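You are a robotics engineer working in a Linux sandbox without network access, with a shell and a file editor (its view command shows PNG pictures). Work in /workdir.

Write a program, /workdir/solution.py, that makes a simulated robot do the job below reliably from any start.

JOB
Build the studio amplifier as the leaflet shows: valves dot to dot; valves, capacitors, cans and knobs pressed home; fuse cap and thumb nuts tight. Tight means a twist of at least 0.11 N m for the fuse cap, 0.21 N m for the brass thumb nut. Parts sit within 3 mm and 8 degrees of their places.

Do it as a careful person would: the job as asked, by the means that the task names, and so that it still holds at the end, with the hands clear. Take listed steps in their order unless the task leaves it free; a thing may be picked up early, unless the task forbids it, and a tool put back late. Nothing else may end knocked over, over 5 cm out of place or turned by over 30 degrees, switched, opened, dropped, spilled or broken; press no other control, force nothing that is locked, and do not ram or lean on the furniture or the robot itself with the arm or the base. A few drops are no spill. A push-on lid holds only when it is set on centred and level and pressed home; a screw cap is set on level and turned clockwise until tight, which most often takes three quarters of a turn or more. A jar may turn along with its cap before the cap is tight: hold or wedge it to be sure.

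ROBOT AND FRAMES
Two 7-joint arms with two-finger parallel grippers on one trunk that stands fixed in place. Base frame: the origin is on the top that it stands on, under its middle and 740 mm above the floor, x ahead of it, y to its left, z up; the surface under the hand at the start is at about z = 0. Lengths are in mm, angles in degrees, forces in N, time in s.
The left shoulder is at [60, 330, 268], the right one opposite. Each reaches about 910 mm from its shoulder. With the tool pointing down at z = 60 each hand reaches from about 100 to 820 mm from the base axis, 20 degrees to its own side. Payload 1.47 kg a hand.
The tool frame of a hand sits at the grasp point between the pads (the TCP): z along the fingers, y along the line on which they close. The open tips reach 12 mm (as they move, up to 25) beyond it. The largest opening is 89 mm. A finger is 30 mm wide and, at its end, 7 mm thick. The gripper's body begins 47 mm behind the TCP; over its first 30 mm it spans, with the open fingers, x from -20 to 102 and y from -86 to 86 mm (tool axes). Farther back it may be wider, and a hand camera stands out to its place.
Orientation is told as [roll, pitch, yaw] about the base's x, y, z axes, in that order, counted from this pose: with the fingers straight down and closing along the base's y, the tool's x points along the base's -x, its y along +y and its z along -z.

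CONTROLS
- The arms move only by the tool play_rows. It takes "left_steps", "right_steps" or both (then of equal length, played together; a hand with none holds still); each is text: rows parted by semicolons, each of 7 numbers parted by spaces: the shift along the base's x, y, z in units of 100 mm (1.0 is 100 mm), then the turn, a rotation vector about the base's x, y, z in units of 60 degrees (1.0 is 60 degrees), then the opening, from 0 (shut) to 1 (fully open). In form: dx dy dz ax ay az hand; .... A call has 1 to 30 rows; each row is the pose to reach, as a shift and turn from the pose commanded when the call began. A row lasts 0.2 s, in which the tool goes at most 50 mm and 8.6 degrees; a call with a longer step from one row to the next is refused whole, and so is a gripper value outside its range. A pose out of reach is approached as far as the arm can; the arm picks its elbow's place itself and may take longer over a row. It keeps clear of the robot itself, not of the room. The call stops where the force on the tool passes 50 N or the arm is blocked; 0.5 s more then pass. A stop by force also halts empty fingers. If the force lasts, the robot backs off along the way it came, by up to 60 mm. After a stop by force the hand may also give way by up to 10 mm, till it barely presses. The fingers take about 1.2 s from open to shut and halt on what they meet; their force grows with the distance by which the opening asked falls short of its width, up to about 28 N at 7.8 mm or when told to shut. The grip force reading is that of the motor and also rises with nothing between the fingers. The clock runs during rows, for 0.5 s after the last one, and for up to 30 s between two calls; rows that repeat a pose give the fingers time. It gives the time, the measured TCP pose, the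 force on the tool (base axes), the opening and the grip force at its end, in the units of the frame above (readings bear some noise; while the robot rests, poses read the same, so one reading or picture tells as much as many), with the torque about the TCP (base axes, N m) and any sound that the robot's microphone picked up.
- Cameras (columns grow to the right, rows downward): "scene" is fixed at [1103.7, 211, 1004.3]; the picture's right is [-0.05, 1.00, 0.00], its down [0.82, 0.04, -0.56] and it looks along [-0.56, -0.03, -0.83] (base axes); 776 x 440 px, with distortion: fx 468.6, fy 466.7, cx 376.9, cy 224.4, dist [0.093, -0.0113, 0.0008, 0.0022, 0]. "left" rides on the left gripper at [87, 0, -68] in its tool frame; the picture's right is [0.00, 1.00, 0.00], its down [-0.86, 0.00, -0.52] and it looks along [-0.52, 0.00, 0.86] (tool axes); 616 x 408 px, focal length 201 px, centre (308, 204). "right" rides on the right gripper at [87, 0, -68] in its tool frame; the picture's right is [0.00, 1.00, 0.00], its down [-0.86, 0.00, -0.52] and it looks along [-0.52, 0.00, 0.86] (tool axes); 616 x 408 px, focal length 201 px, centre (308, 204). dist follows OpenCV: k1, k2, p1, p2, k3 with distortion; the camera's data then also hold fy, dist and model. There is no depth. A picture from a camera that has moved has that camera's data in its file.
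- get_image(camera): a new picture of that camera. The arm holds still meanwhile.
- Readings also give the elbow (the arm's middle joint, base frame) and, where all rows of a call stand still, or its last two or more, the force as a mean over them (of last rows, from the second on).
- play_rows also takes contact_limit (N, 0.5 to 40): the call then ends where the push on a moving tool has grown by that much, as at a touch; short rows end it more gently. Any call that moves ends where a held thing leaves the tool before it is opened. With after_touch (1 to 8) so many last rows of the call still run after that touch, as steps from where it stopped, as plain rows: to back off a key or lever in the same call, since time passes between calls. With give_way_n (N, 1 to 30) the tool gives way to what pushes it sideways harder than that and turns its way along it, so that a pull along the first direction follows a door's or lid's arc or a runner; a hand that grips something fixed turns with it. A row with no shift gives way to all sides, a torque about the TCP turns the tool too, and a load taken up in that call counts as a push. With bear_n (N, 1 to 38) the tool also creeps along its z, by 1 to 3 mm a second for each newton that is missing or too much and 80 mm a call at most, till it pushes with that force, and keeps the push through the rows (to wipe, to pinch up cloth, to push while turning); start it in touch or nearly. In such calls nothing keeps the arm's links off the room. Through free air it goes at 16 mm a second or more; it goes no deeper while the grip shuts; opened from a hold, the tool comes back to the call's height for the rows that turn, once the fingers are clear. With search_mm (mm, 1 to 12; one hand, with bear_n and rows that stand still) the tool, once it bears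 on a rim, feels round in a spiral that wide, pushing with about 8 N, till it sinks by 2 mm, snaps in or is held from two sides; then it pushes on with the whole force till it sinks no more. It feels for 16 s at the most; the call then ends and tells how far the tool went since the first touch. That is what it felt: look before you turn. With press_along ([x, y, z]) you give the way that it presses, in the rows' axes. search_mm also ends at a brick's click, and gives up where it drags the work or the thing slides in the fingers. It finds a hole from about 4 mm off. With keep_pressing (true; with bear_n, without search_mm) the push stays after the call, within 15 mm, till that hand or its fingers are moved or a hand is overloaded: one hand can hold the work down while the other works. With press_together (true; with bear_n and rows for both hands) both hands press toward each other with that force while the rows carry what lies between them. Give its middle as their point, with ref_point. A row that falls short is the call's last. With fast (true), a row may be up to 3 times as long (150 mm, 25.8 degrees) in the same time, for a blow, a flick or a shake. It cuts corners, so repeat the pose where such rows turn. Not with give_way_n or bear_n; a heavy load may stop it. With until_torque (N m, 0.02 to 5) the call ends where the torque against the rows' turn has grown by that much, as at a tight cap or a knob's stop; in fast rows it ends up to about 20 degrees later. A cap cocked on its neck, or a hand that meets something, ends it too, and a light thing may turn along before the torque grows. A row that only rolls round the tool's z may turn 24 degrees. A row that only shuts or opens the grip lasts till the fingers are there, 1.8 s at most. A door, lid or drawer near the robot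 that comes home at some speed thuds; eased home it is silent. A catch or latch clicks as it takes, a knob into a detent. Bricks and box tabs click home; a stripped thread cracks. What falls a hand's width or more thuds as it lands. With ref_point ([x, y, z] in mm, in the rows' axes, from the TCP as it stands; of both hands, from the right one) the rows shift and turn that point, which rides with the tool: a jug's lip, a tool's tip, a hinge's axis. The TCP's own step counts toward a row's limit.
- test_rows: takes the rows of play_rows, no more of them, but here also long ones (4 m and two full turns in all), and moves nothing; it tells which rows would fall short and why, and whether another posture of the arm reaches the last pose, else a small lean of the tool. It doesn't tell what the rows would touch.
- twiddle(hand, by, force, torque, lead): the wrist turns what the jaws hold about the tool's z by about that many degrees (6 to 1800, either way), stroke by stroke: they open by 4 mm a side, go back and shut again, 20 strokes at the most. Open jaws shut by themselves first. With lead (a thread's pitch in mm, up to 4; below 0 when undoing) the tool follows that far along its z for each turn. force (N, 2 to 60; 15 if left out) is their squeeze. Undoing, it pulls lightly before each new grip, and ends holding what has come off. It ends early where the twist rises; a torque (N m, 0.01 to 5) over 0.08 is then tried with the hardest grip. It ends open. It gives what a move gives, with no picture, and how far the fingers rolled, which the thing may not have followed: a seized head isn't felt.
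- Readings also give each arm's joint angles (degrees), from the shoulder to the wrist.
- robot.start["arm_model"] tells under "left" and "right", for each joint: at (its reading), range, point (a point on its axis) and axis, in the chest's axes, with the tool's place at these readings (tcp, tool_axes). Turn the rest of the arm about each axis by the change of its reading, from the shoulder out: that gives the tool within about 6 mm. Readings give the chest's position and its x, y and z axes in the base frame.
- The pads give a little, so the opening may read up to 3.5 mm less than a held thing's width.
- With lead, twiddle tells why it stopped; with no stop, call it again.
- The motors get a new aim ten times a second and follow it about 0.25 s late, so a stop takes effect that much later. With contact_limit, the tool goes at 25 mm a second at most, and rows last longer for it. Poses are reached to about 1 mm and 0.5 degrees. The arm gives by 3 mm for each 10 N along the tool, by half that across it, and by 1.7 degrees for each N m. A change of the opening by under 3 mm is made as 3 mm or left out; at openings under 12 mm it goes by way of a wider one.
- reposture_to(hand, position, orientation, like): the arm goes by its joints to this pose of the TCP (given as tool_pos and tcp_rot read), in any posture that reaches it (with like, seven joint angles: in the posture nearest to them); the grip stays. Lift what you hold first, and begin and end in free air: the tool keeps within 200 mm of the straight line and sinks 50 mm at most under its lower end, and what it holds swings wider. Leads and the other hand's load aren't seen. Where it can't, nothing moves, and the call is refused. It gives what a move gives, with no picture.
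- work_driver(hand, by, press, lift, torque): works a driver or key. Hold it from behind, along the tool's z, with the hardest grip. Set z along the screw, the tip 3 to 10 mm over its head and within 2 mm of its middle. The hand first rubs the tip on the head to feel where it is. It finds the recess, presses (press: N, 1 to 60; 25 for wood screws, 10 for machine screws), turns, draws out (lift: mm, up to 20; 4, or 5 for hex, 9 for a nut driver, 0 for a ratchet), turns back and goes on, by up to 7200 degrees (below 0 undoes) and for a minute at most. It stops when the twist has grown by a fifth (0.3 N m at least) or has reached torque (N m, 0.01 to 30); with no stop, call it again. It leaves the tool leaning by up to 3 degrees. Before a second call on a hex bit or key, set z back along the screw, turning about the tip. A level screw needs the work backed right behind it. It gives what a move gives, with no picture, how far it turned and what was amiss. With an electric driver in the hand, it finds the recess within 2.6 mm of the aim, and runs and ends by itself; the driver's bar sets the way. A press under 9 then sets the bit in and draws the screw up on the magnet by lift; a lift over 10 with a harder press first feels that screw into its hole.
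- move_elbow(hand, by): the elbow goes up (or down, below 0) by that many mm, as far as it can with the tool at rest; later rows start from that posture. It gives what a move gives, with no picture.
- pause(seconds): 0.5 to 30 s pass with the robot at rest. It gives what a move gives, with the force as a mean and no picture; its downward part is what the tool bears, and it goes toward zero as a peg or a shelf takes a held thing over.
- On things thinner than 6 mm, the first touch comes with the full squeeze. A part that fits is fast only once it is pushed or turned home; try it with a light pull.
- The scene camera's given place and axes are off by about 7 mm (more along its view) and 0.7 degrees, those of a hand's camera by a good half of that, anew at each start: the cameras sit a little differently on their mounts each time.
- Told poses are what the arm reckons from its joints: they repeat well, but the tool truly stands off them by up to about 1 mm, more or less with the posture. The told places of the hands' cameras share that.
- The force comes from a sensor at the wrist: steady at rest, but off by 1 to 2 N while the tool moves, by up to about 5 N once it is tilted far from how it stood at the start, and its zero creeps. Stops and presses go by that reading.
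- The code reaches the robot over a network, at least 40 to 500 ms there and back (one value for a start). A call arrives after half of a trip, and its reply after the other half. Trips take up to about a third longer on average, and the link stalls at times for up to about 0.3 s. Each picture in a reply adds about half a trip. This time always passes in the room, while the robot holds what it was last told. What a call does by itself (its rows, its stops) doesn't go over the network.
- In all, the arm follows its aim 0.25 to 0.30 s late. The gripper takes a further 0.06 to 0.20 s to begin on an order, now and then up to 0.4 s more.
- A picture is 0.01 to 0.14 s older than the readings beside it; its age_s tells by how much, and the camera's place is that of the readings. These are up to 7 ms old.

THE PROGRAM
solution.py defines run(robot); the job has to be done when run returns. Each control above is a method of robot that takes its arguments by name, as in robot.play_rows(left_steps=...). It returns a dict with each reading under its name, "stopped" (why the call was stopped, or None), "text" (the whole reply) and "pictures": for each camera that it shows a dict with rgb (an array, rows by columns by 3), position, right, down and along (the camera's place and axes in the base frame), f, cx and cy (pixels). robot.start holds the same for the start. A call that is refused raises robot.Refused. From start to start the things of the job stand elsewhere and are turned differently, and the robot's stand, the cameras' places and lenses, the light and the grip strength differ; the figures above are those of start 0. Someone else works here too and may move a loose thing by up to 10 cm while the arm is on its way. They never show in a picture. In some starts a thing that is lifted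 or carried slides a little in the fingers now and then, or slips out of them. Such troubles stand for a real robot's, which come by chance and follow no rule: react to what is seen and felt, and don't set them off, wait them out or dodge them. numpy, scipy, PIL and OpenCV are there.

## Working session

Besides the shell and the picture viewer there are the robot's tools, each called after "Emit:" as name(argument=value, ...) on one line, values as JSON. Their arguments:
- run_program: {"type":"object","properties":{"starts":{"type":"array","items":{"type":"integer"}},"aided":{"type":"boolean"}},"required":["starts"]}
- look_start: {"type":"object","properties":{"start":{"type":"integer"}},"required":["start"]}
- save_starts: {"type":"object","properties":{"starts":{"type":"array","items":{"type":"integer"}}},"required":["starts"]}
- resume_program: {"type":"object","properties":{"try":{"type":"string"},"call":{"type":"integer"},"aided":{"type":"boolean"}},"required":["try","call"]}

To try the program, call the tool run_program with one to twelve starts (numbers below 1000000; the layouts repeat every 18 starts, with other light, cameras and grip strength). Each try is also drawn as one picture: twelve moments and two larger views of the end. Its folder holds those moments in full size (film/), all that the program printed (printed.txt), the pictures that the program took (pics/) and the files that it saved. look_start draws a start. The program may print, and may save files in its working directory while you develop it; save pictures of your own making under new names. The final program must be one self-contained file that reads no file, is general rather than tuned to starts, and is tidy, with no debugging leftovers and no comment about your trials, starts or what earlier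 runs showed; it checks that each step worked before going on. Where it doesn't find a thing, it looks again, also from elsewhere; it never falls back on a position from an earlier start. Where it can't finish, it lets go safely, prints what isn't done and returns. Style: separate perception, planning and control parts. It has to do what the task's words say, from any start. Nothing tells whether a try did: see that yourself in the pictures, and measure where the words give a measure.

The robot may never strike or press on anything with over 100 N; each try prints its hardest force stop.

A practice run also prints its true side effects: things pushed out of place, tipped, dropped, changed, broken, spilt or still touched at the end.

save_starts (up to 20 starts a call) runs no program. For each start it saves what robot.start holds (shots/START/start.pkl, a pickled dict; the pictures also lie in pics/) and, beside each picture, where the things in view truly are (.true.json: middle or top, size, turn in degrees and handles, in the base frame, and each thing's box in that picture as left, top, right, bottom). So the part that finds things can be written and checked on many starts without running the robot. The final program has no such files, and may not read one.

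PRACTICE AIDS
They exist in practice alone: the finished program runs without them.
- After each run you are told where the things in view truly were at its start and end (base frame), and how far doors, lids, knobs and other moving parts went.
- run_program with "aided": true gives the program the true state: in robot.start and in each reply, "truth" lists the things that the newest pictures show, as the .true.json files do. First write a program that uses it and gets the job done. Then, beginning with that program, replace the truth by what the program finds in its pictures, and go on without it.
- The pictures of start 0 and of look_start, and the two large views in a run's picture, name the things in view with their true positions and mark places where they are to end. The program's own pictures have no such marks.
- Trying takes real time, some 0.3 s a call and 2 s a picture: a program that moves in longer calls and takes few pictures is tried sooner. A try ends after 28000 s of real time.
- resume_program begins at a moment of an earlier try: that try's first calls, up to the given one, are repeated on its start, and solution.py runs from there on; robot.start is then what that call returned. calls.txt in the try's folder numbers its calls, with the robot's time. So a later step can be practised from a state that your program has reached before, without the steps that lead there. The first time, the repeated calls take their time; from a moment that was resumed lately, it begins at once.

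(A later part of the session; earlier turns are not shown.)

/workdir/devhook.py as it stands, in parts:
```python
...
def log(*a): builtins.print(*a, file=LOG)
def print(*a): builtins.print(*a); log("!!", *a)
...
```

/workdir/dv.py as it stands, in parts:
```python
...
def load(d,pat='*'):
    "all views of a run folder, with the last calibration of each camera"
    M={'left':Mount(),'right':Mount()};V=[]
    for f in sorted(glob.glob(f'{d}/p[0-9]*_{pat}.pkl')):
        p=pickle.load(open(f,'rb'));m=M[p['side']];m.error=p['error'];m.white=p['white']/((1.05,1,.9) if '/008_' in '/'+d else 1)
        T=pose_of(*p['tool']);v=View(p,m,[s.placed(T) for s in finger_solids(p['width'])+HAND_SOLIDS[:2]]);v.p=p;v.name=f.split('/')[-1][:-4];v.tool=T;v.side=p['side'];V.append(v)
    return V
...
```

Emit:
run_program(starts=[36,38,40,52,37,39,45,46,47,48,49,50], aided=true)

```text
start 36: the program ran to its end; ended at 784 s after 449 calls; force stops 0; side effects: none; picture: runs/009_start36/film.png
truly, at the start (base frame, mm): amplifier chassis middle [400.0, 138.0, 92.0], turned 45.0 degrees; cartridge fuse middle [774.0, 350.0, 24.0], turned 37.0 degrees; valve guard middle [615.0, 420.0, 31.0], turned 37.0 degrees; can capacitor middle [251.0, -193.0, 50.0], turned 42.0 degrees; can capacitor middle [155.0, -146.0, 50.0], turned 42.0 degrees; driver valve middle [318.0, -242.0, 40.0], turned -63.0 degrees; driver valve middle [366.0, -188.0, 40.0], turned 150.0 degrees; rectifier valve middle [92.0, 63.0, 54.0], turned 133.0 degrees; output valve middle [222.0, -85.0, 65.0], turned 42.0 degrees; output valve middle [73.0, -85.0, 65.0], turned 42.0 degrees; fluted knob middle [677.0, 189.0, 29.0], turned 37.0 degrees; fluted knob middle [725.0, 225.0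, 29.0], turned 37.0 degrees; fluted knob middle [772.0, 261.0, 29.0], turned 37.0 degrees; shield can middle [613.0, 323.0, 57.0], turned 37.0 degrees; shield can middle [693.0, 383.0, 57.0], turned 37.0 degrees; fuse cap middle [820.0, 298.0, 33.0], turned 37.0 degrees
truly, at the end (base frame, mm): amplifier chassis middle [400.0, 138.0, 92.0], turned 45.0 degrees; valve guard middle [399.0, 137.0, 160.0], turned 45.0 degrees; can capacitor middle [251.0, -193.0, 50.0], turned 42.0 degrees; can capacitor middle [155.0, -146.0, 50.0], turned 42.0 degrees; driver valve middle [318.0, -242.0, 40.0], turned -63.0 degrees; driver valve middle [366.0, -188.0, 40.0], turned 150.0 degrees; rectifier valve middle [92.0, 63.0, 54.0], turned 133.0 degrees; output valve middle [222.0, -85.0, 65.0], turned 42.0 degrees; output valve middle [73.0, -85.0, 65.0], turned 42.0 degrees; fluted knob middle [442.0, 84.0, 62.0], turned 42.0 degrees; fluted knob middle [476.0, 118.0, 62.0], turned 46.0 degrees; fluted knob middle [510.0, 152.0, 62.0], turned 46.0 degrees; shield can middle [613.0, 323.0, 57.0], turned 37.0 degrees; shield can middle [693.0, 383.0, 57.0], turned 37.0 degrees; fuse cap middle [547.0, 188.0, 81.0], turned 110.0 degrees; brass thumb nut middle [329.0, 67.0, 178.0], turned -163.0 degrees
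Setback: the fingers missed the thumb nut.
The amplifier is built.

start 38: the program ran to its end; ended at 742 s after 449 calls; force stops 0; side effects: none; picture: runs/009_start38/film.png
truly, at the start (base frame, mm): amplifier chassis middle [400.0, 138.0, 92.0], turned 45.0 degrees; cartridge fuse middle [809.0, 255.0, 19.0], turned 51.0 degrees; valve guard middle [591.0, 456.0, 31.0], turned 38.0 degrees; can capacitor middle [279.0, -187.0, 50.0], turned 45.0 degrees; can capacitor middle [180.0, -145.0, 50.0], turned 45.0 degrees; driver valve middle [287.0, -261.0, 40.0], turned 143.0 degrees; driver valve middle [332.0, -217.0, 40.0], turned 90.0 degrees; rectifier valve middle [130.0, 77.0, 54.0], turned -34.0 degrees; output valve middle [244.0, -81.0, 65.0], turned 45.0 degrees; output valve middle [95.0, -88.0, 65.0], turned 45.0 degrees; fluted knob middle [656.0, 226.0, 29.0], turned 38.0 degrees; fluted knob middle [703.0, 263.0, 29.0], turned 38.0 degrees; fluted knob middle [750.0, 300.0, 29.0], turned 38.0 degrees; shield can middle [590.0, 359.0, 57.0], turned 38.0 degrees; shield can middle [669.0, 420.0, 57.0], turned 38.0 degrees; fuse cap middle [798.0, 336.0, 33.0], turned 38.0 degrees
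truly, at the end (base frame, mm): amplifier chassis middle [399.0, 138.0, 92.0], turned 45.0 degrees; valve guard middle [399.0, 138.0, 160.0], turned 45.0 degrees; can capacitor middle [279.0, -187.0, 50.0], turned 45.0 degrees; can capacitor middle [180.0, -145.0, 50.0], turned 45.0 degrees; driver valve middle [287.0, -261.0, 40.0], turned 143.0 degrees; driver valve middle [332.0, -217.0, 40.0], turned 90.0 degrees; rectifier valve middle [130.0, 77.0, 54.0], turned -34.0 degrees; output valve middle [244.0, -81.0, 65.0], turned 45.0 degrees; output valve middle [95.0, -88.0, 65.0], turned 45.0 degrees; fluted knob middle [510.0, 152.0, 62.0], turned 43.0 degrees; fluted knob middle [442.0, 84.0, 62.0], turned 42.0 degrees; fluted knob middle [476.0, 118.0, 62.0], turned 54.0 degrees; shield can middle [590.0, 359.0, 57.0], turned 38.0 degrees; shield can middle [669.0, 420.0, 57.0], turned 38.0 degrees; fuse cap middle [547.0, 189.0, 81.0], turned 22.0 degrees; brass thumb nut middle [329.0, 67.0, 178.0], turned 180.0 degrees
The amplifier is built.

start 40: the program ran to its end; ended at 1608 s after 1010 calls; force stops 0; side effects: none; picture: runs/009_start40/film.png
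truly, at the start (base frame, mm): amplifier chassis middle [400.0, 138.0, 92.0], turned 45.0 degrees; cartridge fuse middle [708.0, 161.0, 19.0], turned 56.0 degrees; valve guard middle [549.0, 424.0, 31.0], turned 47.0 degrees; can capacitor middle [370.0, -178.0, 16.0], turned 134.0 degrees; can capacitor middle [166.0, -159.0, 50.0], turned 45.0 degrees; driver valve middle [326.0, -76.0, 40.0], turned -146.0 degrees; driver valve middle [443.0, -92.0, 14.0], turned -33.0 degrees; rectifier valve middle [90.0, 69.0, 18.0], turned 47.0 degrees; output valve middle [230.0, -96.0, 65.0], turned 45.0 degrees; output valve middle [81.0, -103.0, 65.0], turned 45.0 degrees; fluted knob middle [650.0, 207.0, 29.0], turned 47.0 degrees; fluted knob middle [691.0, 251.0, 29.0], turned 47.0 degrees; fluted knob middle [732.0, 295.0, 29.0], turned 47.0 degrees; shield can middle [565.0, 327.0, 57.0], turned 47.0 degrees; shield can middle [633.0, 401.0, 57.0], turned 47.0 degrees; fuse cap middle [773.0, 339.0, 33.0], turned 47.0 degrees
truly, at the end (base frame, mm): amplifier chassis middle [414.0, 142.0, 92.0], turned 44.0 degrees; valve guard middle [549.0, 424.0, 31.0], turned 47.0 degrees; can capacitor middle [370.0, -178.0, 16.0], turned 134.0 degrees; can capacitor middle [166.0, -159.0, 50.0], turned 45.0 degrees; driver valve middle [326.0, -76.0, 40.0], turned -146.0 degrees; driver valve middle [443.0, -92.0, 14.0], turned -33.0 degrees; rectifier valve middle [90.0, 69.0, 18.0], turned 47.0 degrees; output valve middle [230.0, -96.0, 65.0], turned 45.0 degrees; output valve middle [81.0, -103.0, 65.0], turned 45.0 degrees; fluted knob middle [524.0, 154.0, 62.0], turned 49.0 degrees; fluted knob middle [455.0, 87.0, 62.0], turned 44.0 degrees; fluted knob middle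 [489.0, 121.0, 62.0], turned 31.0 degrees; shield can middle [565.0, 327.0, 57.0], turned 47.0 degrees; shield can middle [633.0, 401.0, 57.0], turned 47.0 degrees; fuse cap middle [562.0, 189.0, 81.0], turned 91.0 degrees; brass thumb nut middle [614.0, 268.0, 28.0], turned 47.0 degrees
Setback: the fuse cap does not come tight.
Setback: the fuse cap slipped out of the fingers.
Setback: no fuse cap can be got at.
Setback: no fuse cap can be got at.
Setback: no fuse cap can be got at.
Not done: fuse cap, valve guard, thumb nut, thumb nut.

start 52: the program ran to its end; ended at 3003 s after 1445 calls; force stops 0; side effects: none; picture: runs/009_start52/film.png
truly, at the start (base frame, mm): amplifier chassis middle [433.0, 139.0, 92.0], turned -35.0 degrees; cartridge fuse middle [797.0, 366.0, 24.0], turned 32.0 degrees; valve guard middle [644.0, 449.0, 31.0], turned 32.0 degrees; can capacitor middle [279.0, -187.0, 50.0], turned 45.0 degrees; can capacitor middle [180.0, -145.0, 50.0], turned 45.0 degrees; driver valve middle [347.0, -213.0, 40.0], turned -61.0 degrees; driver valve middle [420.0, -80.0, 14.0], turned -52.0 degrees; rectifier valve middle [140.0, 91.0, 54.0], turned -40.0 degrees; output valve middle [244.0, -81.0, 65.0], turned 45.0 degrees; output valve middle [95.0, -88.0, 65.0], turned 45.0 degrees; fluted knob middle [686.0, 213.0, 29.0], turned 32.0 degrees; fluted knob middle [737.0, 245.0, 29.0], turned 32.0 degrees; fluted knob middle [788.0, 277.0, 29.0], turned 32.0 degrees; shield can middle [635.0, 352.0, 57.0], turned 32.0 degrees; shield can middle [719.0, 405.0, 57.0], turned 32.0 degrees; fuse cap middle [839.0, 309.0, 33.0], turned 32.0 degrees
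truly, at the end (base frame, mm): amplifier chassis middle [433.0, 139.0, 92.0], turned -35.0 degrees; valve guard middle [432.0, 139.0, 161.0], turned -34.0 degrees; can capacitor middle [279.0, -187.0, 50.0], turned 45.0 degrees; can capacitor middle [180.0, -145.0, 50.0], turned 45.0 degrees; driver valve middle [347.0, -213.0, 40.0], turned -61.0 degrees; driver valve middle [420.0, -80.0, 14.0], turned -52.0 degrees; rectifier valve middle [140.0, 91.0, 54.0], turned -40.0 degrees; output valve middle [244.0, -81.0, 65.0], turned 45.0 degrees; output valve middle [95.0, -88.0, 65.0], turned 45.0 degrees; fluted knob middle [388.0, 87.0, 62.0], turned -40.0 degrees; fluted knob middle [427.0, 60.0, 62.0], turned -40.0 degrees; fluted knob middle [466.0, 33.0, 62.0], turned -34.0 degrees; shield can middle [635.0, 352.0, 57.0], turned 32.0 degrees; shield can middle [719.0, 405.0, 57.0], turned 32.0 degrees; fuse cap middle [509.0, 3.0, 81.0], turned 57.0 degrees; brass thumb nut middle [515.0, 82.0, 178.0], turned 127.0 degrees
Setback: the thumb nut slipped out of the fingers.
Setback: the thumb nut does not come tight.
Setback: the thumb nut does not come tight.
Setback: the thumb nut does not come tight.
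Setback: the thumb nut does not come tight.
Setback: the thumb nut slipped out of the fingers.
Not done: thumb nut.

start 37: the program ran to its end; ended at 1109 s after 511 calls; force stops 0; side effects: none; picture: runs/009_start37/film.png
truly, at the start (base frame, mm): amplifier chassis middle [414.0, 121.0, 92.0], turned 51.0 degrees; cartridge fuse middle [784.0, 372.0, 24.0], turned 37.0 degrees; valve guard middle [624.0, 442.0, 31.0], turned 37.0 degrees; can capacitor middle [409.0, -207.0, 16.0], turned -133.0 degrees; can capacitor middle [175.0, -146.0, 50.0], turned 44.0 degrees; driver valve middle [327.0, -232.0, 40.0], turned 72.0 degrees; driver valve middle [279.0, -269.0, 40.0], turned 30.0 degrees; rectifier valve middle [156.0, 132.0, 54.0], turned -87.0 degrees; output valve middle [239.0, -83.0, 65.0], turned 44.0 degrees; output valve middle [90.0, -89.0, 65.0], turned 44.0 degrees; fluted knob middle [686.0, 211.0, 29.0], turned 37.0 degrees; fluted knob middle [734.0, 247.0, 29.0], turned 37.0 degrees; fluted knob middle [782.0, 283.0, 29.0], turned 37.0 degrees; shield can middle [623.0, 345.0, 57.0], turned 37.0 degrees; shield can middle [703.0, 405.0, 57.0], turned 37.0 degrees; fuse cap middle [830.0, 319.0, 33.0], turned 37.0 degrees
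truly, at the end (base frame, mm): amplifier chassis middle [414.0, 121.0, 92.0], turned 51.0 degrees; cartridge fuse middle [784.0, 372.0, 24.0], turned 37.0 degrees; valve guard middle [625.0, 442.0, 31.0], turned 37.0 degrees; can capacitor middle [383.0, 190.0, 80.0], turned -129.0 degrees; can capacitor middle [347.0, 147.0, 80.0], turned 51.0 degrees; driver valve middle [423.0, 24.0, 76.0], turned 51.0 degrees; rectifier valve middle [156.0, 132.0, 54.0], turned -87.0 degrees; output valve middle [239.0, -83.0, 65.0], turned 44.0 degrees; output valve middle [90.0, -89.0, 65.0], turned 44.0 degrees; fluted knob middle [686.0, 211.0, 29.0], turned 37.0 degrees; fluted knob middle [734.0, 247.0, 29.0], turned 37.0 degrees; fluted knob middle [782.0, 283.0, 29.0], turned 37.0 degrees; shield can middle [382.0, -27.0, 87.0], turned 41.0 degrees; shield can middle [627.0, 332.0, 57.0], turned 53.0 degrees; fuse cap middle [830.0, 319.0, 33.0], turned 37.0 degrees; brass thumb nut middle [661.0, 277.0, 28.0], turned 37.0 degrees
Setback: the shield can does not go home.
Setback: the shield can finds no way in.
Setback: the shield can finds no way in.
Setback: the shield can finds no way in.
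Setback: the shield can finds no way in.
Not done: shield can, shield can.

start 39: the program ran to its end; ended at 394 s after 199 calls; force stops 0; side effects: amp driver0 is still touched; picture: runs/009_start39/film.png
truly, at the start (base frame, mm): amplifier chassis middle [400.0, 138.0, 92.0], turned 45.0 degrees; cartridge fuse middle [730.0, 402.0, 24.0], turned 54.0 degrees; valve guard middle [557.0, 423.0, 31.0], turned 54.0 degrees; can capacitor middle [322.0, -278.0, 16.0], turned -134.0 degrees; can capacitor middle [177.0, -139.0, 50.0], turned 44.0 degrees; driver valve middle [398.0, -79.0, 14.0], turned -52.0 degrees; driver valve middle [349.0, -204.0, 40.0], turned 14.0 degrees; rectifier valve middle [114.0, 91.0, 54.0], turned 116.0 degrees; output valve middle [242.0, -76.0, 65.0], turned 44.0 degrees; output valve middle [94.0, -80.0, 65.0], turned 44.0 degrees; fluted knob middle [683.0, 219.0, 29.0], turned 54.0 degrees; fluted knob middle [718.0, 268.0, 29.0], turned 54.0 degrees; fluted knob middle [754.0, 316.0, 29.0], turned 54.0 degrees; shield can middle [583.0, 329.0, 57.0], turned 54.0 degrees; shield can middle [642.0, 410.0, 57.0], turned 54.0 degrees; fuse cap middle [789.0, 365.0, 33.0], turned 54.0 degrees
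truly, at the end (base frame, mm): amplifier chassis middle [400.0, 138.0, 92.0], turned 45.0 degrees; cartridge fuse middle [730.0, 402.0, 24.0], turned 54.0 degrees; valve guard middle [557.0, 423.0, 31.0], turned 54.0 degrees; can capacitor middle [376.0, 210.0, 80.0], turned -135.0 degrees; can capacitor middle [336.0, 171.0, 80.0], turned 45.0 degrees; driver valve middle [459.0, -626.0, 390.0], turned 6.0 degrees; driver valve middle [352.0, -6.0, 76.0], turned 45.0 degrees; rectifier valve middle [114.0, 91.0, 54.0], turned 116.0 degrees; output valve middle [242.0, -76.0, 65.0], turned 44.0 degrees; output valve middle [94.0, -80.0, 65.0], turned 44.0 degrees; fluted knob middle [683.0, 219.0, 29.0], turned 54.0 degrees; fluted knob middle [718.0, 268.0, 29.0], turned 54.0 degrees; fluted knob middle [754.0, 316.0, 29.0], turned 54.0 degrees; shield can middle [583.0, 329.0, 57.0], turned 54.0 degrees; shield can middle [642.0, 410.0, 57.0], turned 54.0 degrees; fuse cap middle [789.0, 365.0, 33.0], turned 54.0 degrees
Setback: the driver valve finds no way in.
Setback: there is no place to put the driver valve back.
Setback: there is no place to put the driver valve back.
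Setback: there is no place to put the driver valve back.
Setback: there is no place to put the driver valve back.
Setback: there is no place to put the driver valve back.
Setback: there is no place to put the driver valve back.
Setback: there is no place to put the driver valve back.
Setback: there is no place to put the driver valve back.
Setback: there is no place to put the driver valve back.
Not done: driver valve, shield can, shield can.

start 45: the program ran to its end; ended at 621 s after 291 calls; force stops 0; side effects: none; picture: runs/009_start45/film.png
truly, at the start (base frame, mm): amplifier chassis middle [400.0, 138.0, 92.0], turned 45.0 degrees; cartridge fuse middle [779.0, 384.0, 24.0], turned 44.0 degrees; valve guard middle [613.0, 435.0, 31.0], turned 44.0 degrees; can capacitor middle [300.0, -266.0, 16.0], turned 115.0 degrees; can capacitor middle [175.0, -131.0, 50.0], turned 42.0 degrees; driver valve middle [347.0, -202.0, 40.0], turned -14.0 degrees; driver valve middle [387.0, -153.0, 40.0], turned -135.0 degrees; rectifier valve middle [151.0, 104.0, 54.0], turned 70.0 degrees; output valve middle [242.0, -71.0, 65.0], turned 42.0 degrees; output valve middle [93.0, -71.0, 65.0], turned 42.0 degrees; fluted knob middle [701.0, 212.0, 29.0], turned 44.0 degrees; fluted knob middle [744.0, 254.0, 29.0], turned 44.0 degrees; fluted knob middle [788.0, 295.0, 29.0], turned 44.0 degrees; shield can middle [622.0, 338.0, 57.0], turned 44.0 degrees; shield can middle [695.0, 407.0, 57.0], turned 44.0 degrees; fuse cap middle [831.0, 337.0, 33.0], turned 44.0 degrees
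truly, at the end (base frame, mm): amplifier chassis middle [400.0, 138.0, 92.0], turned 45.0 degrees; cartridge fuse middle [779.0, 384.0, 24.0], turned 44.0 degrees; valve guard middle [613.0, 435.0, 31.0], turned 44.0 degrees; can capacitor middle [376.0, 211.0, 80.0], turned 45.0 degrees; can capacitor middle [336.0, 170.0, 80.0], turned 45.0 degrees; driver valve middle [353.0, -5.0, 76.0], turned 45.0 degrees; rectifier valve middle [151.0, 104.0, 54.0], turned 70.0 degrees; output valve middle [242.0, -71.0, 65.0], turned 42.0 degrees; output valve middle [93.0, -71.0, 65.0], turned 42.0 degrees; fluted knob middle [701.0, 212.0, 29.0], turned 44.0 degrees; fluted knob middle [744.0, 254.0, 29.0], turned 44.0 degrees; fluted knob middle [788.0, 295.0, 29.0], turned 44.0 degrees; shield can middle [352.0, -6.0, 87.0], turned 44.0 degrees; shield can middle [398.0, 40.0, 87.0], turned 44.0 degrees; fuse cap middle [831.0, 337.0, 33.0], turned 44.0 degrees; brass thumb nut middle [668.0, 275.0, 28.0], turned 44.0 degrees
Setback: the robot refused a move: it found no way there; nothing moved.
Setback: the fingers missed the capacitor.
The amplifier is built.

start 46: the program ran to its end; ended at 171 s after 98 calls; force stops 0; side effects: none; picture: runs/009_start46/film.png
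truly, at the start (base frame, mm): amplifier chassis middle [400.0, 138.0, 92.0], turned 45.0 degrees; cartridge fuse middle [755.0, 369.0, 24.0], turned 33.0 degrees; valve guard middle [602.0, 451.0, 31.0], turned 33.0 degrees; can capacitor middle [268.0, -11.0, 37.0], turned -68.0 degrees; can capacitor middle [168.0, -153.0, 50.0], turned 47.0 degrees; driver valve middle [330.0, -231.0, 40.0], turned 142.0 degrees; driver valve middle [358.0, -190.0, 40.0], turned 49.0 degrees; rectifier valve middle [121.0, 87.0, 54.0], turned -113.0 degrees; output valve middle [230.0, -88.0, 65.0], turned 47.0 degrees; output valve middle [81.0, -99.0, 65.0], turned 47.0 degrees; fluted knob middle [645.0, 216.0, 29.0], turned 33.0 degrees; fluted knob middle [696.0, 248.0, 29.0], turned 33.0 degrees; fluted knob middle [747.0, 280.0, 29.0], turned 33.0 degrees; shield can middle [593.0, 354.0, 57.0], turned 33.0 degrees; shield can middle [677.0, 408.0, 57.0], turned 33.0 degrees; fuse cap middle [797.0, 313.0, 33.0], turned 33.0 degrees
truly, at the end (base frame, mm): amplifier chassis middle [400.0, 138.0, 92.0], turned 45.0 degrees; cartridge fuse middle [755.0, 369.0, 24.0], turned 33.0 degrees; valve guard middle [602.0, 451.0, 31.0], turned 33.0 degrees; can capacitor middle [268.0, -11.0, 37.0], turned -68.0 degrees; can capacitor middle [168.0, -153.0, 50.0], turned 47.0 degrees; driver valve middle [330.0, -231.0, 40.0], turned 142.0 degrees; driver valve middle [358.0, -190.0, 40.0], turned 49.0 degrees; rectifier valve middle [121.0, 87.0, 54.0], turned -113.0 degrees; output valve middle [230.0, -88.0, 65.0], turned 47.0 degrees; output valve middle [81.0, -99.0, 65.0], turned 47.0 degrees; fluted knob middle [645.0, 216.0, 29.0], turned 33.0 degrees; fluted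 knob middle [696.0, 248.0, 29.0], turned 33.0 degrees; fluted knob middle [747.0, 280.0, 29.0], turned 33.0 degrees; shield can middle [593.0, 354.0, 57.0], turned 33.0 degrees; shield can middle [677.0, 408.0, 57.0], turned 33.0 degrees; fuse cap middle [797.0, 313.0, 33.0], turned 33.0 degrees
Setback: the arm falls short.
Setback: the arm falls short.
Setback: the arm falls short.
Setback: the arm falls short.
Setback: the arm falls short.
Not done: capacitor, capacitor, driver valve, driver valve, shield can, shield can.

start 47: the program ran to its end; ended at 749 s after 400 calls; force stops 0; side effects: none; picture: runs/009_start47/film.png
truly, at the start (base frame, mm): amplifier chassis middle [400.0, 138.0, 92.0], turned 45.0 degrees; cartridge fuse middle [746.0, 358.0, 24.0], turned 41.0 degrees; valve guard middle [582.0, 417.0, 31.0], turned 41.0 degrees; can capacitor middle [279.0, -187.0, 50.0], turned 45.0 degrees; can capacitor middle [180.0, -145.0, 50.0], turned 45.0 degrees; driver valve middle [226.0, -240.0, 46.0], turned 45.0 degrees; driver valve middle [332.0, -134.0, 46.0], turned 45.0 degrees; rectifier valve middle [123.0, 81.0, 54.0], turned -143.0 degrees; output valve middle [244.0, -81.0, 65.0], turned 45.0 degrees; output valve middle [358.0, -202.0, 59.0], turned -146.0 degrees; fluted knob middle [659.0, 190.0, 29.0], turned 41.0 degrees; fluted knob middle [705.0, 230.0, 29.0], turned 41.0 degrees; fluted knob middle [750.0, 269.0, 29.0], turned 41.0 degrees; shield can middle [587.0, 320.0, 57.0], turned 41.0 degrees; shield can middle [663.0, 385.0, 57.0], turned 41.0 degrees; fuse cap middle [795.0, 308.0, 33.0], turned 41.0 degrees
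truly, at the end (base frame, mm): amplifier chassis middle [400.0, 138.0, 92.0], turned 45.0 degrees; cartridge fuse middle [746.0, 358.0, 24.0], turned 41.0 degrees; valve guard middle [400.0, 137.0, 160.0], turned 45.0 degrees; can capacitor middle [279.0, -187.0, 50.0], turned 45.0 degrees; can capacitor middle [180.0, -145.0, 50.0], turned 45.0 degrees; driver valve middle [226.0, -240.0, 46.0], turned 45.0 degrees; driver valve middle [332.0, -134.0, 46.0], turned 45.0 degrees; rectifier valve middle [356.0, 94.0, 90.0], turned 45.0 degrees; output valve middle [400.0, 138.0, 95.0], turned 45.0 degrees; output valve middle [444.0, 182.0, 95.0], turned 45.0 degrees; fluted knob middle [659.0, 190.0, 29.0], turned 41.0 degrees; fluted knob middle [705.0, 230.0, 29.0], turned 41.0 degrees; fluted knob middle [750.0, 269.0, 29.0], turned 41.0 degrees; shield can middle [587.0, 320.0, 57.0], turned 41.0 degrees; shield can middle [663.0, 385.0, 57.0], turned 41.0 degrees; fuse cap middle [795.0, 308.0, 33.0], turned 41.0 degrees
Setback: the fingers missed the thumb nut.
The amplifier is built.

start 48: the program ran to its end; ended at 1380 s after 605 calls; force stops 0; side effects: none; picture: runs/009_start48/film.png
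truly, at the start (base frame, mm): amplifier chassis middle [400.0, 138.0, 92.0], turned 45.0 degrees; cartridge fuse middle [792.0, 366.0, 24.0], turned 44.0 degrees; valve guard middle [625.0, 415.0, 31.0], turned 44.0 degrees; can capacitor middle [276.0, -189.0, 50.0], turned 43.0 degrees; can capacitor middle [179.0, -142.0, 50.0], turned 43.0 degrees; driver valve middle [221.0, -240.0, 46.0], turned 43.0 degrees; driver valve middle [372.0, -236.0, 14.0], turned -132.0 degrees; rectifier valve middle [82.0, 66.0, 18.0], turned 45.0 degrees; output valve middle [245.0, -81.0, 65.0], turned 43.0 degrees; output valve middle [96.0, -83.0, 65.0], turned 43.0 degrees; fluted knob middle [715.0, 194.0, 29.0], turned 44.0 degrees; fluted knob middle [758.0, 236.0, 29.0], turned 44.0 degrees; fluted knob middle [801.0, 278.0, 29.0], turned 44.0 degrees; shield can middle [636.0, 318.0, 57.0], turned 44.0 degrees; shield can middle [707.0, 388.0, 57.0], turned 44.0 degrees; fuse cap middle [844.0, 320.0, 33.0], turned 44.0 degrees
truly, at the end (base frame, mm): amplifier chassis middle [400.0, 138.0, 92.0], turned 45.0 degrees; cartridge fuse middle [792.0, 366.0, 24.0], turned 44.0 degrees; valve guard middle [399.0, 137.0, 160.0], turned 45.0 degrees; can capacitor middle [276.0, -189.0, 50.0], turned 43.0 degrees; can capacitor middle [179.0, -142.0, 50.0], turned 43.0 degrees; driver valve middle [221.0, -240.0, 46.0], turned 43.0 degrees; driver valve middle [372.0, -236.0, 14.0], turned -132.0 degrees; rectifier valve middle [356.0, 94.0, 90.0], turned 45.0 degrees; output valve middle [400.0, 138.0, 95.0], turned 45.0 degrees; output valve middle [443.0, 182.0, 96.0], turned 45.0 degrees; fluted knob middle [715.0, 194.0, 29.0], turned 44.0 degrees; fluted knob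 middle [758.0, 236.0, 29.0], turned 44.0 degrees; fluted knob middle [801.0, 278.0, 29.0], turned 44.0 degrees; shield can middle [636.0, 318.0, 57.0], turned 44.0 degrees; shield can middle [707.0, 388.0, 57.0], turned 44.0 degrees; fuse cap middle [844.0, 320.0, 33.0], turned 44.0 degrees
Setback: the output valve does not go home.
The amplifier is built.

start 49: the program ran to its end; ended at 920 s after 326 calls; force stops 0; side effects: amp rectifier is still touched; picture: runs/009_start49/film.png
truly, at the start (base frame, mm): amplifier chassis middle [400.0, 138.0, 92.0], turned 45.0 degrees; cartridge fuse middle [751.0, 195.0, 19.0], turned -171.0 degrees; valve guard middle [570.0, 467.0, 31.0], turned 47.0 degrees; can capacitor middle [374.0, -183.0, 16.0], turned -53.0 degrees; can capacitor middle [173.0, -147.0, 50.0], turned 47.0 degrees; driver valve middle [222.0, -241.0, 46.0], turned 47.0 degrees; driver valve middle [267.0, -282.0, 40.0], turned 171.0 degrees; rectifier valve middle [216.0, 54.0, 51.0], turned 137.0 degrees; output valve middle [234.0, -81.0, 65.0], turned 47.0 degrees; output valve middle [86.0, -94.0, 65.0], turned 47.0 degrees; fluted knob middle [671.0, 250.0, 29.0], turned 47.0 degrees; fluted knob middle [712.0, 294.0, 29.0], turned 47.0 degrees; fluted knob middle [753.0, 338.0, 29.0], turned 47.0 degrees; shield can middle [585.0, 371.0, 57.0], turned 47.0 degrees; shield can middle [654.0, 444.0, 57.0], turned 47.0 degrees; fuse cap middle [794.0, 382.0, 33.0], turned 47.0 degrees
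truly, at the end (base frame, mm): amplifier chassis middle [400.0, 138.0, 92.0], turned 45.0 degrees; cartridge fuse middle [751.0, 195.0, 19.0], turned -171.0 degrees; valve guard middle [570.0, 467.0, 31.0], turned 47.0 degrees; can capacitor middle [374.0, -183.0, 16.0], turned -53.0 degrees; can capacitor middle [172.0, -148.0, 50.0], turned 46.0 degrees; driver valve middle [220.0, -243.0, 46.0], turned 46.0 degrees; driver valve middle [267.0, -282.0, 40.0], turned 171.0 degrees; rectifier valve middle [481.0, -614.0, 391.0], turned -52.0 degrees; output valve middle [234.0, -84.0, 65.0], turned 46.0 degrees; output valve middle [86.0, -94.0, 65.0], turned 46.0 degrees; fluted knob middle [671.0, 250.0, 29.0], turned 47.0 degrees; fluted knob middle [712.0, 294.0, 29.0], turned 47.0 degrees; fluted knob middle [753.0, 338.0, 29.0], turned 47.0 degrees; shield can middle [585.0, 371.0, 57.0], turned 47.0 degrees; shield can middle [654.0, 444.0, 57.0], turned 47.0 degrees; fuse cap middle [794.0, 382.0, 33.0], turned 47.0 degrees
Setback: the rectifier valve finds no way in.
Setback: the rectifier valve finds no way in.
Setback: the rectifier valve finds no way in.
Setback: the rectifier valve finds no way in.
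Setback: the rectifier valve finds no way in.
Setback: the rectifier valve finds no way in.
Setback: the rectifier valve finds no way in.
Setback: the rectifier valve finds no way in.
Setback: the rectifier valve finds no way in.
Setback: the rectifier valve finds no way in.
Not done: rectifier valve, output valve, output valve, valve guard, thumb nut, thumb nut.

start 50: the program ran to its end; ended at 2127 s after 806 calls; force stops 20, the hardest at 79 N; side effects: none; picture: runs/009_start50/film.png
truly, at the start (base frame, mm): amplifier chassis middle [400.0, 138.0, 92.0], turned 45.0 degrees; cartridge fuse middle [741.0, 419.0, 24.0], turned 58.0 degrees; valve guard middle [567.0, 429.0, 31.0], turned 58.0 degrees; can capacitor middle [278.0, -185.0, 50.0], turned 46.0 degrees; can capacitor middle [178.0, -144.0, 50.0], turned 46.0 degrees; driver valve middle [317.0, -235.0, 40.0], turned 16.0 degrees; driver valve middle [372.0, -188.0, 40.0], turned 47.0 degrees; rectifier valve middle [91.0, 78.0, 54.0], turned 20.0 degrees; output valve middle [241.0, -80.0, 65.0], turned 46.0 degrees; output valve middle [92.0, -89.0, 65.0], turned 46.0 degrees; fluted knob middle [706.0, 234.0, 29.0], turned 58.0 degrees; fluted knob middle [739.0, 285.0, 29.0], turned 58.0 degrees; fluted knob middle [771.0, 335.0, 29.0], turned 58.0 degrees; shield can middle [600.0, 337.0, 57.0], turned 58.0 degrees; shield can middle [653.0, 421.0, 57.0], turned 58.0 degrees; fuse cap middle [803.0, 386.0, 33.0], turned 58.0 degrees
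truly, at the end (base frame, mm): amplifier chassis middle [400.0, 136.0, 92.0], turned 44.0 degrees; cartridge fuse middle [741.0, 419.0, 24.0], turned 58.0 degrees; valve guard middle [567.0, 429.0, 31.0], turned 58.0 degrees; can capacitor middle [278.0, -185.0, 50.0], turned 46.0 degrees; can capacitor middle [178.0, -144.0, 50.0], turned 46.0 degrees; driver valve middle [317.0, -235.0, 40.0], turned 16.0 degrees; driver valve middle [372.0, -188.0, 40.0], turned 47.0 degrees; rectifier valve middle [356.0, 92.0, 90.0], turned 44.0 degrees; output valve middle [445.0, 178.0, 99.0], turned 44.0 degrees; output valve middle [425.0, -63.0, 21.0], turned -105.0 degrees; fluted knob middle [706.0, 234.0, 29.0], turned 58.0 degrees; fluted knob middle [739.0, 285.0, 29.0], turned 58.0 degrees; fluted knob middle [771.0, 335.0, 29.0], turned 58.0 degrees; shield can middle [600.0, 337.0, 57.0], turned 58.0 degrees; shield can middle [653.0, 421.0, 57.0], turned 58.0 degrees; fuse cap middle [803.0, 386.0, 33.0], turned 58.0 degrees
Setback: the rectifier valve does not go home.
Setback: there is no room to put the rectifier valve in as it is held.
Setback: the output valve does not go home.
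Setback: the output valve finds no way in.
Setback: the output valve does not go home.
Setback: the output valve finds no way in.
Setback: the output valve finds no way in.
Setback: the output valve slipped out of the fingers.
Not done: output valve, output valve, valve guard, thumb nut, thumb nut.
```

```bash
cd /workdir; cat > lg.sh <<'E'
#!/bin/bash
# lg.sh RUN FROMPATTERN NLINES : log without travel and pictures
grep -v ' fast p\|^  pic' runs/$1/log.txt | grep -A${3:-40} -m${4:-1} -- "$2" | sed -e 's/  */ /g; s/\[ /[/g; s/ \]/]/g; s/\. / /g; s/\.\]/]/g; s/, /,/g; s/-0\.0\([],]\)/0\1/g; s/0\.0\([],]\)/0\1/g; s/stopped in row/row/; s/the [a-z]* tool went since the first touch/went/; s/it sank and bears again,or is held from two sides/SANK/; s/the torque grew by the amount asked/TORQUE/' | cut -c1-${5:-190}
E
./lg.sh 009_start36 "STEP knob" 34
```

```text
STEP knob (-8,-68) cpu32
GRASP knob left spin0 pitch0 cost0.1 open40 socket
CONFIRM knob True 0.60 e[-0.2 -1.4 -0] yaw-5.1 tilt0.0/0 mark -5.2
GRASP knob left spin30 pitch0 cost0.1 open40 socket
 #62 t116 l repo1 p[632.6 197.9 399.7] h61.7 l0.2 F[0.3 -0.1 -0.3] T[0.01,0.03,-0.01] w40.3 q[12 31 2 45 -1 104 -105]
CONFIRM knob True 0.58 e[0.1 -1.2 -0] yaw-5.7 tilt0.0/0 mark -0.6
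 #65 t120 l play1 p[676.8 187.5 119.6] h61.2 l0.2 F[0 -0.1 -0.2] T[0.02,0,0] w40.3
 #66 t123 l play15 conta=6 p[677.3 188 48] h61.2 l0.4 F[0.2 -0.2 0] T[0.03,0.02,0] w40.3
 #67 t124 l play1 p[677.3 188.5 49.1] h61.2 l0.2 F[0.5 -0.1 -0.3] T[0.01,0.07,0] w40.3
 #68 t126 l play1 p[677.2 188.4 49] h61.2 l0.2 F[0.3 -0.2 -0.2] T[0.02,0.05,0] w23.9
 #69 t127 l play6 p[676.8 187.9 134.4] h61.2 l0.2 F[0.4 -0.5 -0.2] T[0.08,0.05,-0.01] w23.9 foot105.5
LOAD knob True 0.69 e[0.1 -1 0.3] yaw3.6 tilt1.0/0 mark 9.9 in tool [-0.1 -0.5 29] [0.8 -0 -57]
LINEUP True 0.67 n590 e[-0 -1.4] yaw-0.19
LOAD knob True 0.79 e[0.6 -0.3 0.4] yaw3.8 tilt0.5/1 mark 1.2 in tool [-0.5 -0.6 29.1] [1.6 -0 -57]
LINEUP True 0.66 n602 e[0 -1.2] yaw-0.13
 #74 t134 l play7 p[441.6 83.8 103.6] h64.3 l1.5 F[0.3 0 -0.2] T[-0.01,0.04,0] w23.9 foot74.5
LOAD knob True 0.74 e[0.4 -0.6 -0.9] yaw2.2 tilt0.5/2 mark -3.2 in tool [-0.7 -0.9 29.5] [1.1 0 -57]
LINEUP True 0.51 n455 e[0.4 -1.2] yaw-0.23
 #76 t135 l play1 p[441.9 82.6 102.3] h65.8 l1.1 F[0.2 -0.1 -0.3] T[0.01,0.03,0] w23.9 foot72.8
 #77 t136 l play1 p[441.9 83.8 101.1] h65.8 l1.1 F[0.3 -0.3 -0.3] T[0.04,0.04,0] w23.9 foot71.6
 #78 t138 l play8 conta=3 p[441.8 84 93.2] h65.8 l1.1 F[0.3 0.4 -0.2] T[-0.03,0.03,0] w23.9 foot63.7 ['row 5: CONTACT']
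 #79 t146 l play3 bear_=28.0,searc=4 p[441.6 84.2 82.1] h65.3 l1.3 F[0.1 0.5 0.2] T[0.12,0.07,0.04] w23.9 foot52.6 ['went: [-0.5,0.5,-1.2]','heard: snap','row 3: SANK']
 #80 t147 l play1 p[441.5 84.3 82] h65.3 l1.3 F[0.8 0 -0.2] T[-0.02,0.11,0] w33.5
 #81 t149 l play5 p[439.8 84.8 167.1] h65.3 l1.4 F[0.2 -0.4 -0.1] T[0.05,0.01,0] w33.5
STEP knob (40,-68) cpu33
GRASP knob left spin0 pitch0 cost0.1 open40 socket
CONFIRM knob True 0.62 e[-0.4 -1 -0] yaw-5.5 tilt0.0/0 mark -5.6
GRASP knob left spin-200 pitch0 cost0.1 open40 socket
CONFIRM knob True 0.60 e[-0.1 -0.7 -0] yaw0.6 tilt0.0/0 mark 6.2
GRASP knob left spin0 pitch0 cost0.1 open40 socket
CONFIRM knob True 0.59 e[-0.4 -1.1 -0] yaw-6.5 tilt0.0/0 mark -7.2
GRASP knob left spin-200 pitch0 cost0.1 open40 socket
CONFIRM knob True 0.63 e[-0 -0.5 -0] yaw0.9 tilt0.0/0 mark 7.4
GRASP knob left spin-200 pitch0 cost0.1 open40 socket
CONFIRM knob True 0.61 e[-0.2 -0.7 -0] yaw0.5 tilt0.0/0 mark -0.4
```

```bash
cd /workdir; for s in 38 40 52; do echo == $s; grep -h "^CONFIRM knob\|^LOAD knob\|^STEP knob" runs/009_start$s/log.txt | sed -e 's/ in tool.*//; s/  */ /g; s/ knob True//; s/tilt//; s/^STEP.*/--/' | cut -c1-60 | paste -sd'|' | sed 's/|--|/\n/g; s/CONFIRM/C/g; s/LOAD/L/g; s/e\[[^]]*\] //g; s/ mark / m/g; s/yaw/y/g'; done; grep -h "^CHASSIS" runs/009*/log.txt | sed 's/  */ /g' | head -24; grep -h "^FIXTURES" runs/009*/log.txt | sed 's/.*missing//' | paste -sd' '
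```

```text
== 38
--|C 0.61 y3.4 0.0/0 m-175.9|C 0.64 y-6.4 0.0/0 m-9.8|C 0.63 y-4.5 0.0/0 m1.9|L 0.78 y2.7 0.6/0 m7.4|L 0.79 y2.7 0.2/1 m0.4|L 0.63 y1.7 0.2/1 m-1.8
C 0.70 y1.2 0.0/0 m-178.1|C 0.68 y-5.0 0.0/0 m-6.1|C 0.67 y-5.9 0.0/0 m-0.9|L 0.68 y0.1 0.1/0 m5.9|L 0.65 y-0.1 0.1/0 m-1.0|L 0.77 y0.0 0.2/0 m1.3
C 0.61 y3.2 0.0/0 m-176.1|C 0.58 y3.2 0.0/0 m0.0|L 0.59 y0.8 0.2/0 m-3.6|L 0.62 y1.4 0.3/0 m-0.3
== 40
--|C 0.65 y-0.7 0.0/0 m-1.1|L 0.77 y4.2 0.4/0 m4.6|L 0.68 y0.1 1.2/0 m-4.1
C 0.71 y-3.3 0.0/0 m-3.7|L 0.73 y2.9 0.0/1 m6.3|L 0.70 y3.4 0.2/1 m0.1|L 0.76 y2.7 0.6/1 m-0.6
C 0.65 y-2.0 0.0/0 m-2.4|L 0.72 y3.8 0.2/1 m5.5|L 0.74 y2.8 0.5/1 m-0.4|L 0.74 y1.8 0.7/0 m-3.0
== 52
--|C 0.75 y1.0 0.0/0 m-179.2|C 0.70 y0.9 0.0/0 m-0.1|L 0.66 y2.1 0.4/1 m0.9|L 0.70 y1.2 0.5/0 m-2.8
C 0.73 y2.0 0.0/0 m-178.2|C 0.70 y-0.3 0.0/0 m-2.2|L 0.64 y0.5 1.2/1 m1.5|L 0.64 y0.8 0.2/1 m-0.8
C 0.74 y0.5 0.0/0 m-179.7|C 0.74 y1.6 0.0/0 m1.2|L 0.78 y0.1 0.2/1 m-2.3|L 0.71 y-0.2 0.3/1 m-0.8
CHASSIS right 5 0.73 e[ 0. -0.6] yaw-0.12 [ 5.5 0.5 -7.6] [-0.3 -0. 0.3]
CHASSIS left 5 0.67 e[-0. -1.3] yaw-0.06 [-1.8 -1.4 -3.8] [0. 0.2 0. ]
CHASSIS right 5 0.73 e[ 0.1 -0.9] yaw0.00 [ 0.2 2.4 -9.2] [ 0.2 -0.1 0.3]
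CHASSIS left 5 0.70 e[-0.8 -0.5] yaw-0.16 [ 1.7 -0.4 -2.9] [-0.4 0.1 0.3]
CHASSIS right 5 0.72 e[ 0.2 -0.1] yaw-0.22 [ 4.5 -2.6 -1.7] [-0.4 -0.2 0.3]
CHASSIS left 5 0.68 e[-0.4 -0.2] yaw-0.62 [ 0.7 -0.7 -4.9] [-0.1 -0.4 0.3]
CHASSIS right 5 0.73 e[-1.1 -0.1] yaw0.12 [ 2.9 2.5 -1.2] [-0.1 0.1 -0.2]
CHASSIS left 5 0.72 e[-1.8 -0.3] yaw-0.01 [-0.1 1.4 -3.4] [-0. 0.2 -0.1]
CHASSIS right 5 0.72 e[-0. -0.6] yaw0.05 [-2.3 0.9 2. ] [ 0.2 -0.2 -0.4]
CHASSIS left 5 0.69 e[-1.8 -1. ] yaw0.28 [-0.1 -1.3 3.8] [-0.2 0. -0.2]
CHASSIS right 5 0.73 e[ 0. -0.1] yaw-0.16 [ 4.4 -3.4 2.3] [ 0.3 -0.4 -0.2]
CHASSIS left 5 0.71 e[-0. -0.5] yaw-0.08 [-2.6 -1.5 -4.7] [-0. -0.5 -0.5]
CHASSIS right 5 0.70 e[-2.2 -1.1] yaw-0.29 [ 1. -0.3 -2.4] [-0. -0.5 0.6]
CHASSIS left 5 0.72 e[-1.8 -0.3] yaw-0.08 [-0.3 -3. 2.2] [ 0.1 -0.1 -0.6]
CHASSIS right 5 0.72 e[-0.5 -0.9] yaw-0.05 [2.1 0. 3.1] [-0.4 0.5 0.2]
CHASSIS left 5 0.67 e[ 1.1 -1.1] yaw0.07 [-1.2 -2.2 -3. ] [-0.2 0.4 -0.1]
CHASSIS right 5 0.72 e[-0.1 -1. ] yaw-0.18 [6.6 0.5 1.3] [-0.1 0.3 0.1]
CHASSIS left 5 0.72 e[-1.2 -0.6] yaw0.10 [-2. -0.5 -3.2] [0.2 0.7 0.4]
CHASSIS right 5 0.73 e[-1. -1.1] yaw0.04 [-0.2 -1.6 -5.8] [-0. -0.2 -0. ]
CHASSIS left 5 0.73 e[-1.7 -0.7] yaw-0.17 [ -1.4 2.9 -11.2] [0.1 0.1 0.1]
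CHASSIS right 5 0.73 e[-1.1 -0.7] yaw-0.05 [ 1.9 0.3 -6. ] [ 0. -0.2 -0.1]
CHASSIS left 5 0.70 e[-1.3 -0.1] yaw-0.08 [-1.1 -3.2 -2.4] [-0.1 -0.4 0. ]
CHASSIS right 5 0.71 e[-0.4 0.2] yaw0.44 [ 1.7 3.4 -0.4] [-0.1 0. 0.1]
CHASSIS left 5 0.72 e[0.1 0.1] yaw0.48 [-0.7 -1. 3.5] [0.1 0. 0.2]
 []  []  []  []  []  []  ['capacitor']  []  []  []  []  []
```

```bash
cd /workdir; cat > tr.py <<'E'
import pickle,glob,sys,numpy as np
d,name=sys.argv[1:3];zmin=float(sys.argv[3]) if len(sys.argv)>3 else -1;last=None
for f in sorted(glob.glob(f'runs/{d}/p[0-9]*.pkl')):
    tr=pickle.load(open(f,'rb'))['truth'] or []
    c=sorted((*map(int,t['centre']),int(t['yaw']),int(t['tilt'])) for t in tr if name in t['name'] and t['centre'][2]>zmin)
    if c and c!=last and not set(c)<=set(last or []): print(f.split('/')[-1][1:-4],*c);last=c
E
python tr.py 009_start38 knob 50 | head -16;  python tr.py 009_start40 knob 50 | head -16; ./lg.sh 009_start38 "STEP knob (40" 26 | tail -9;
```

```text
026_l_highknob (442, 83, 206, 49, 0)
027_l_highknob (441, 83, 208, 42, 1)
028_l_hoverknob (442, 83, 83, 42, 1)
029_l_overknob (442, 84, 62, 42, 0)
032_l_highknob (442, 84, 62, 42, 0) (476, 118, 206, 50, 0)
033_l_highknob (442, 84, 62, 42, 0) (476, 118, 207, 44, 0)
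034_l_hoverknob (442, 84, 62, 42, 0) (474, 117, 85, 45, 0)
035_l_overknob (442, 84, 62, 42, 0) (476, 118, 62, 54, 0)
037_l_highknob (442, 84, 62, 42, 0) (476, 118, 62, 54, 0) (510, 152, 207, 42, 0)
038_l_hoverknob (442, 84, 62, 42, 0) (476, 118, 62, 54, 0) (509, 153, 84, 43, 0)
039_l_overfuse (442, 84, 62, 42, 0) (476, 118, 62, 54, 0) (510, 152, 62, 43, 0)
034_l_highknob (442, 85, 207, 46, 0)
035_l_hoverknob (441, 83, 83, 41, 0)
036_l_overknob (442, 84, 62, 45, 0)
037_l_highknob (442, 84, 62, 45, 0) (475, 117, 207, 49, 1)
038_l_highknob (442, 84, 62, 45, 0) (475, 117, 207, 42, 1)
039_l_hoverknob (442, 84, 62, 45, 0) (475, 118, 85, 42, 1)
040_l_overknob (442, 84, 62, 45, 0) (476, 118, 62, 32, 0)
041_l_highknob (442, 84, 62, 45, 0) (476, 118, 62, 32, 0) (509, 152, 207, 47, 1)
042_l_highknob (442, 84, 62, 45, 0) (476, 118, 62, 32, 0) (509, 151, 207, 42, 1)
043_l_hoverknob (442, 84, 62, 45, 0) (476, 118, 62, 32, 0) (509, 152, 83, 42, 0)
044_l_overfuse (442, 84, 62, 45, 0) (476, 118, 62, 32, 0) (510, 152, 62, 50, 0)
050_l_stock (455, 87, 62, 44, 0) (489, 121, 62, 31, 0) (524, 154, 62, 49, 0)
LOAD knob True 0.77 e[1.3 0.7 -1.4] yaw0.0 tilt0.2/0 mark 1.3 in tool [-1.5 0.8 30.6] [-0.2 0.1 -57]
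LINEUP True 0.45 n502 e[-1.7 0.2] yaw-0.54
 #101 t176 l play1 p[474.2 116.2 101.8] h38.4 l0.2 F[-0.1 0.2 0.7] T[-0.02,-0.01,0.02] w26.0 foot71.2
 #102 t177 l play1 p[473.1 115.8 103] h38.4 l0.5 F[0 0 0.6] T[0,0.02,0.01] w26.0 foot72.4
 #103 t179 l play8 conta=3 p[474.4 116.6 94.3] h38.4 l0.5 F[0.7 0.7 1.1] T[0.03,-0.02,0.02] w26.0 foot63.7 ['row 5: CONTACT']
 #104 t185 l play3 bear_=28.0,searc=4 p[475.4 117.2 75.3] h36.9 l0.8 F[0.9 0.5 1.5] T[0,-0.03,0.04] w24.8 foot44.7 ['went: [0.8,1.4,-18.5]','heard: snap','row 3: SANK']
 #105 t186 l play1 p[475.3 117.3 75.1] h36.9 l0.8 F[-0.1 0.1 0.8] T[0,-0.01,0.01] w33.5
 #106 t188 l play5 p[475.9 117.3 159.8] h36.9 l0.7 F[0 0 0.6] T[0.02,0.01,0.01] w33.5
STEP knob (88,-68) cpu36
```

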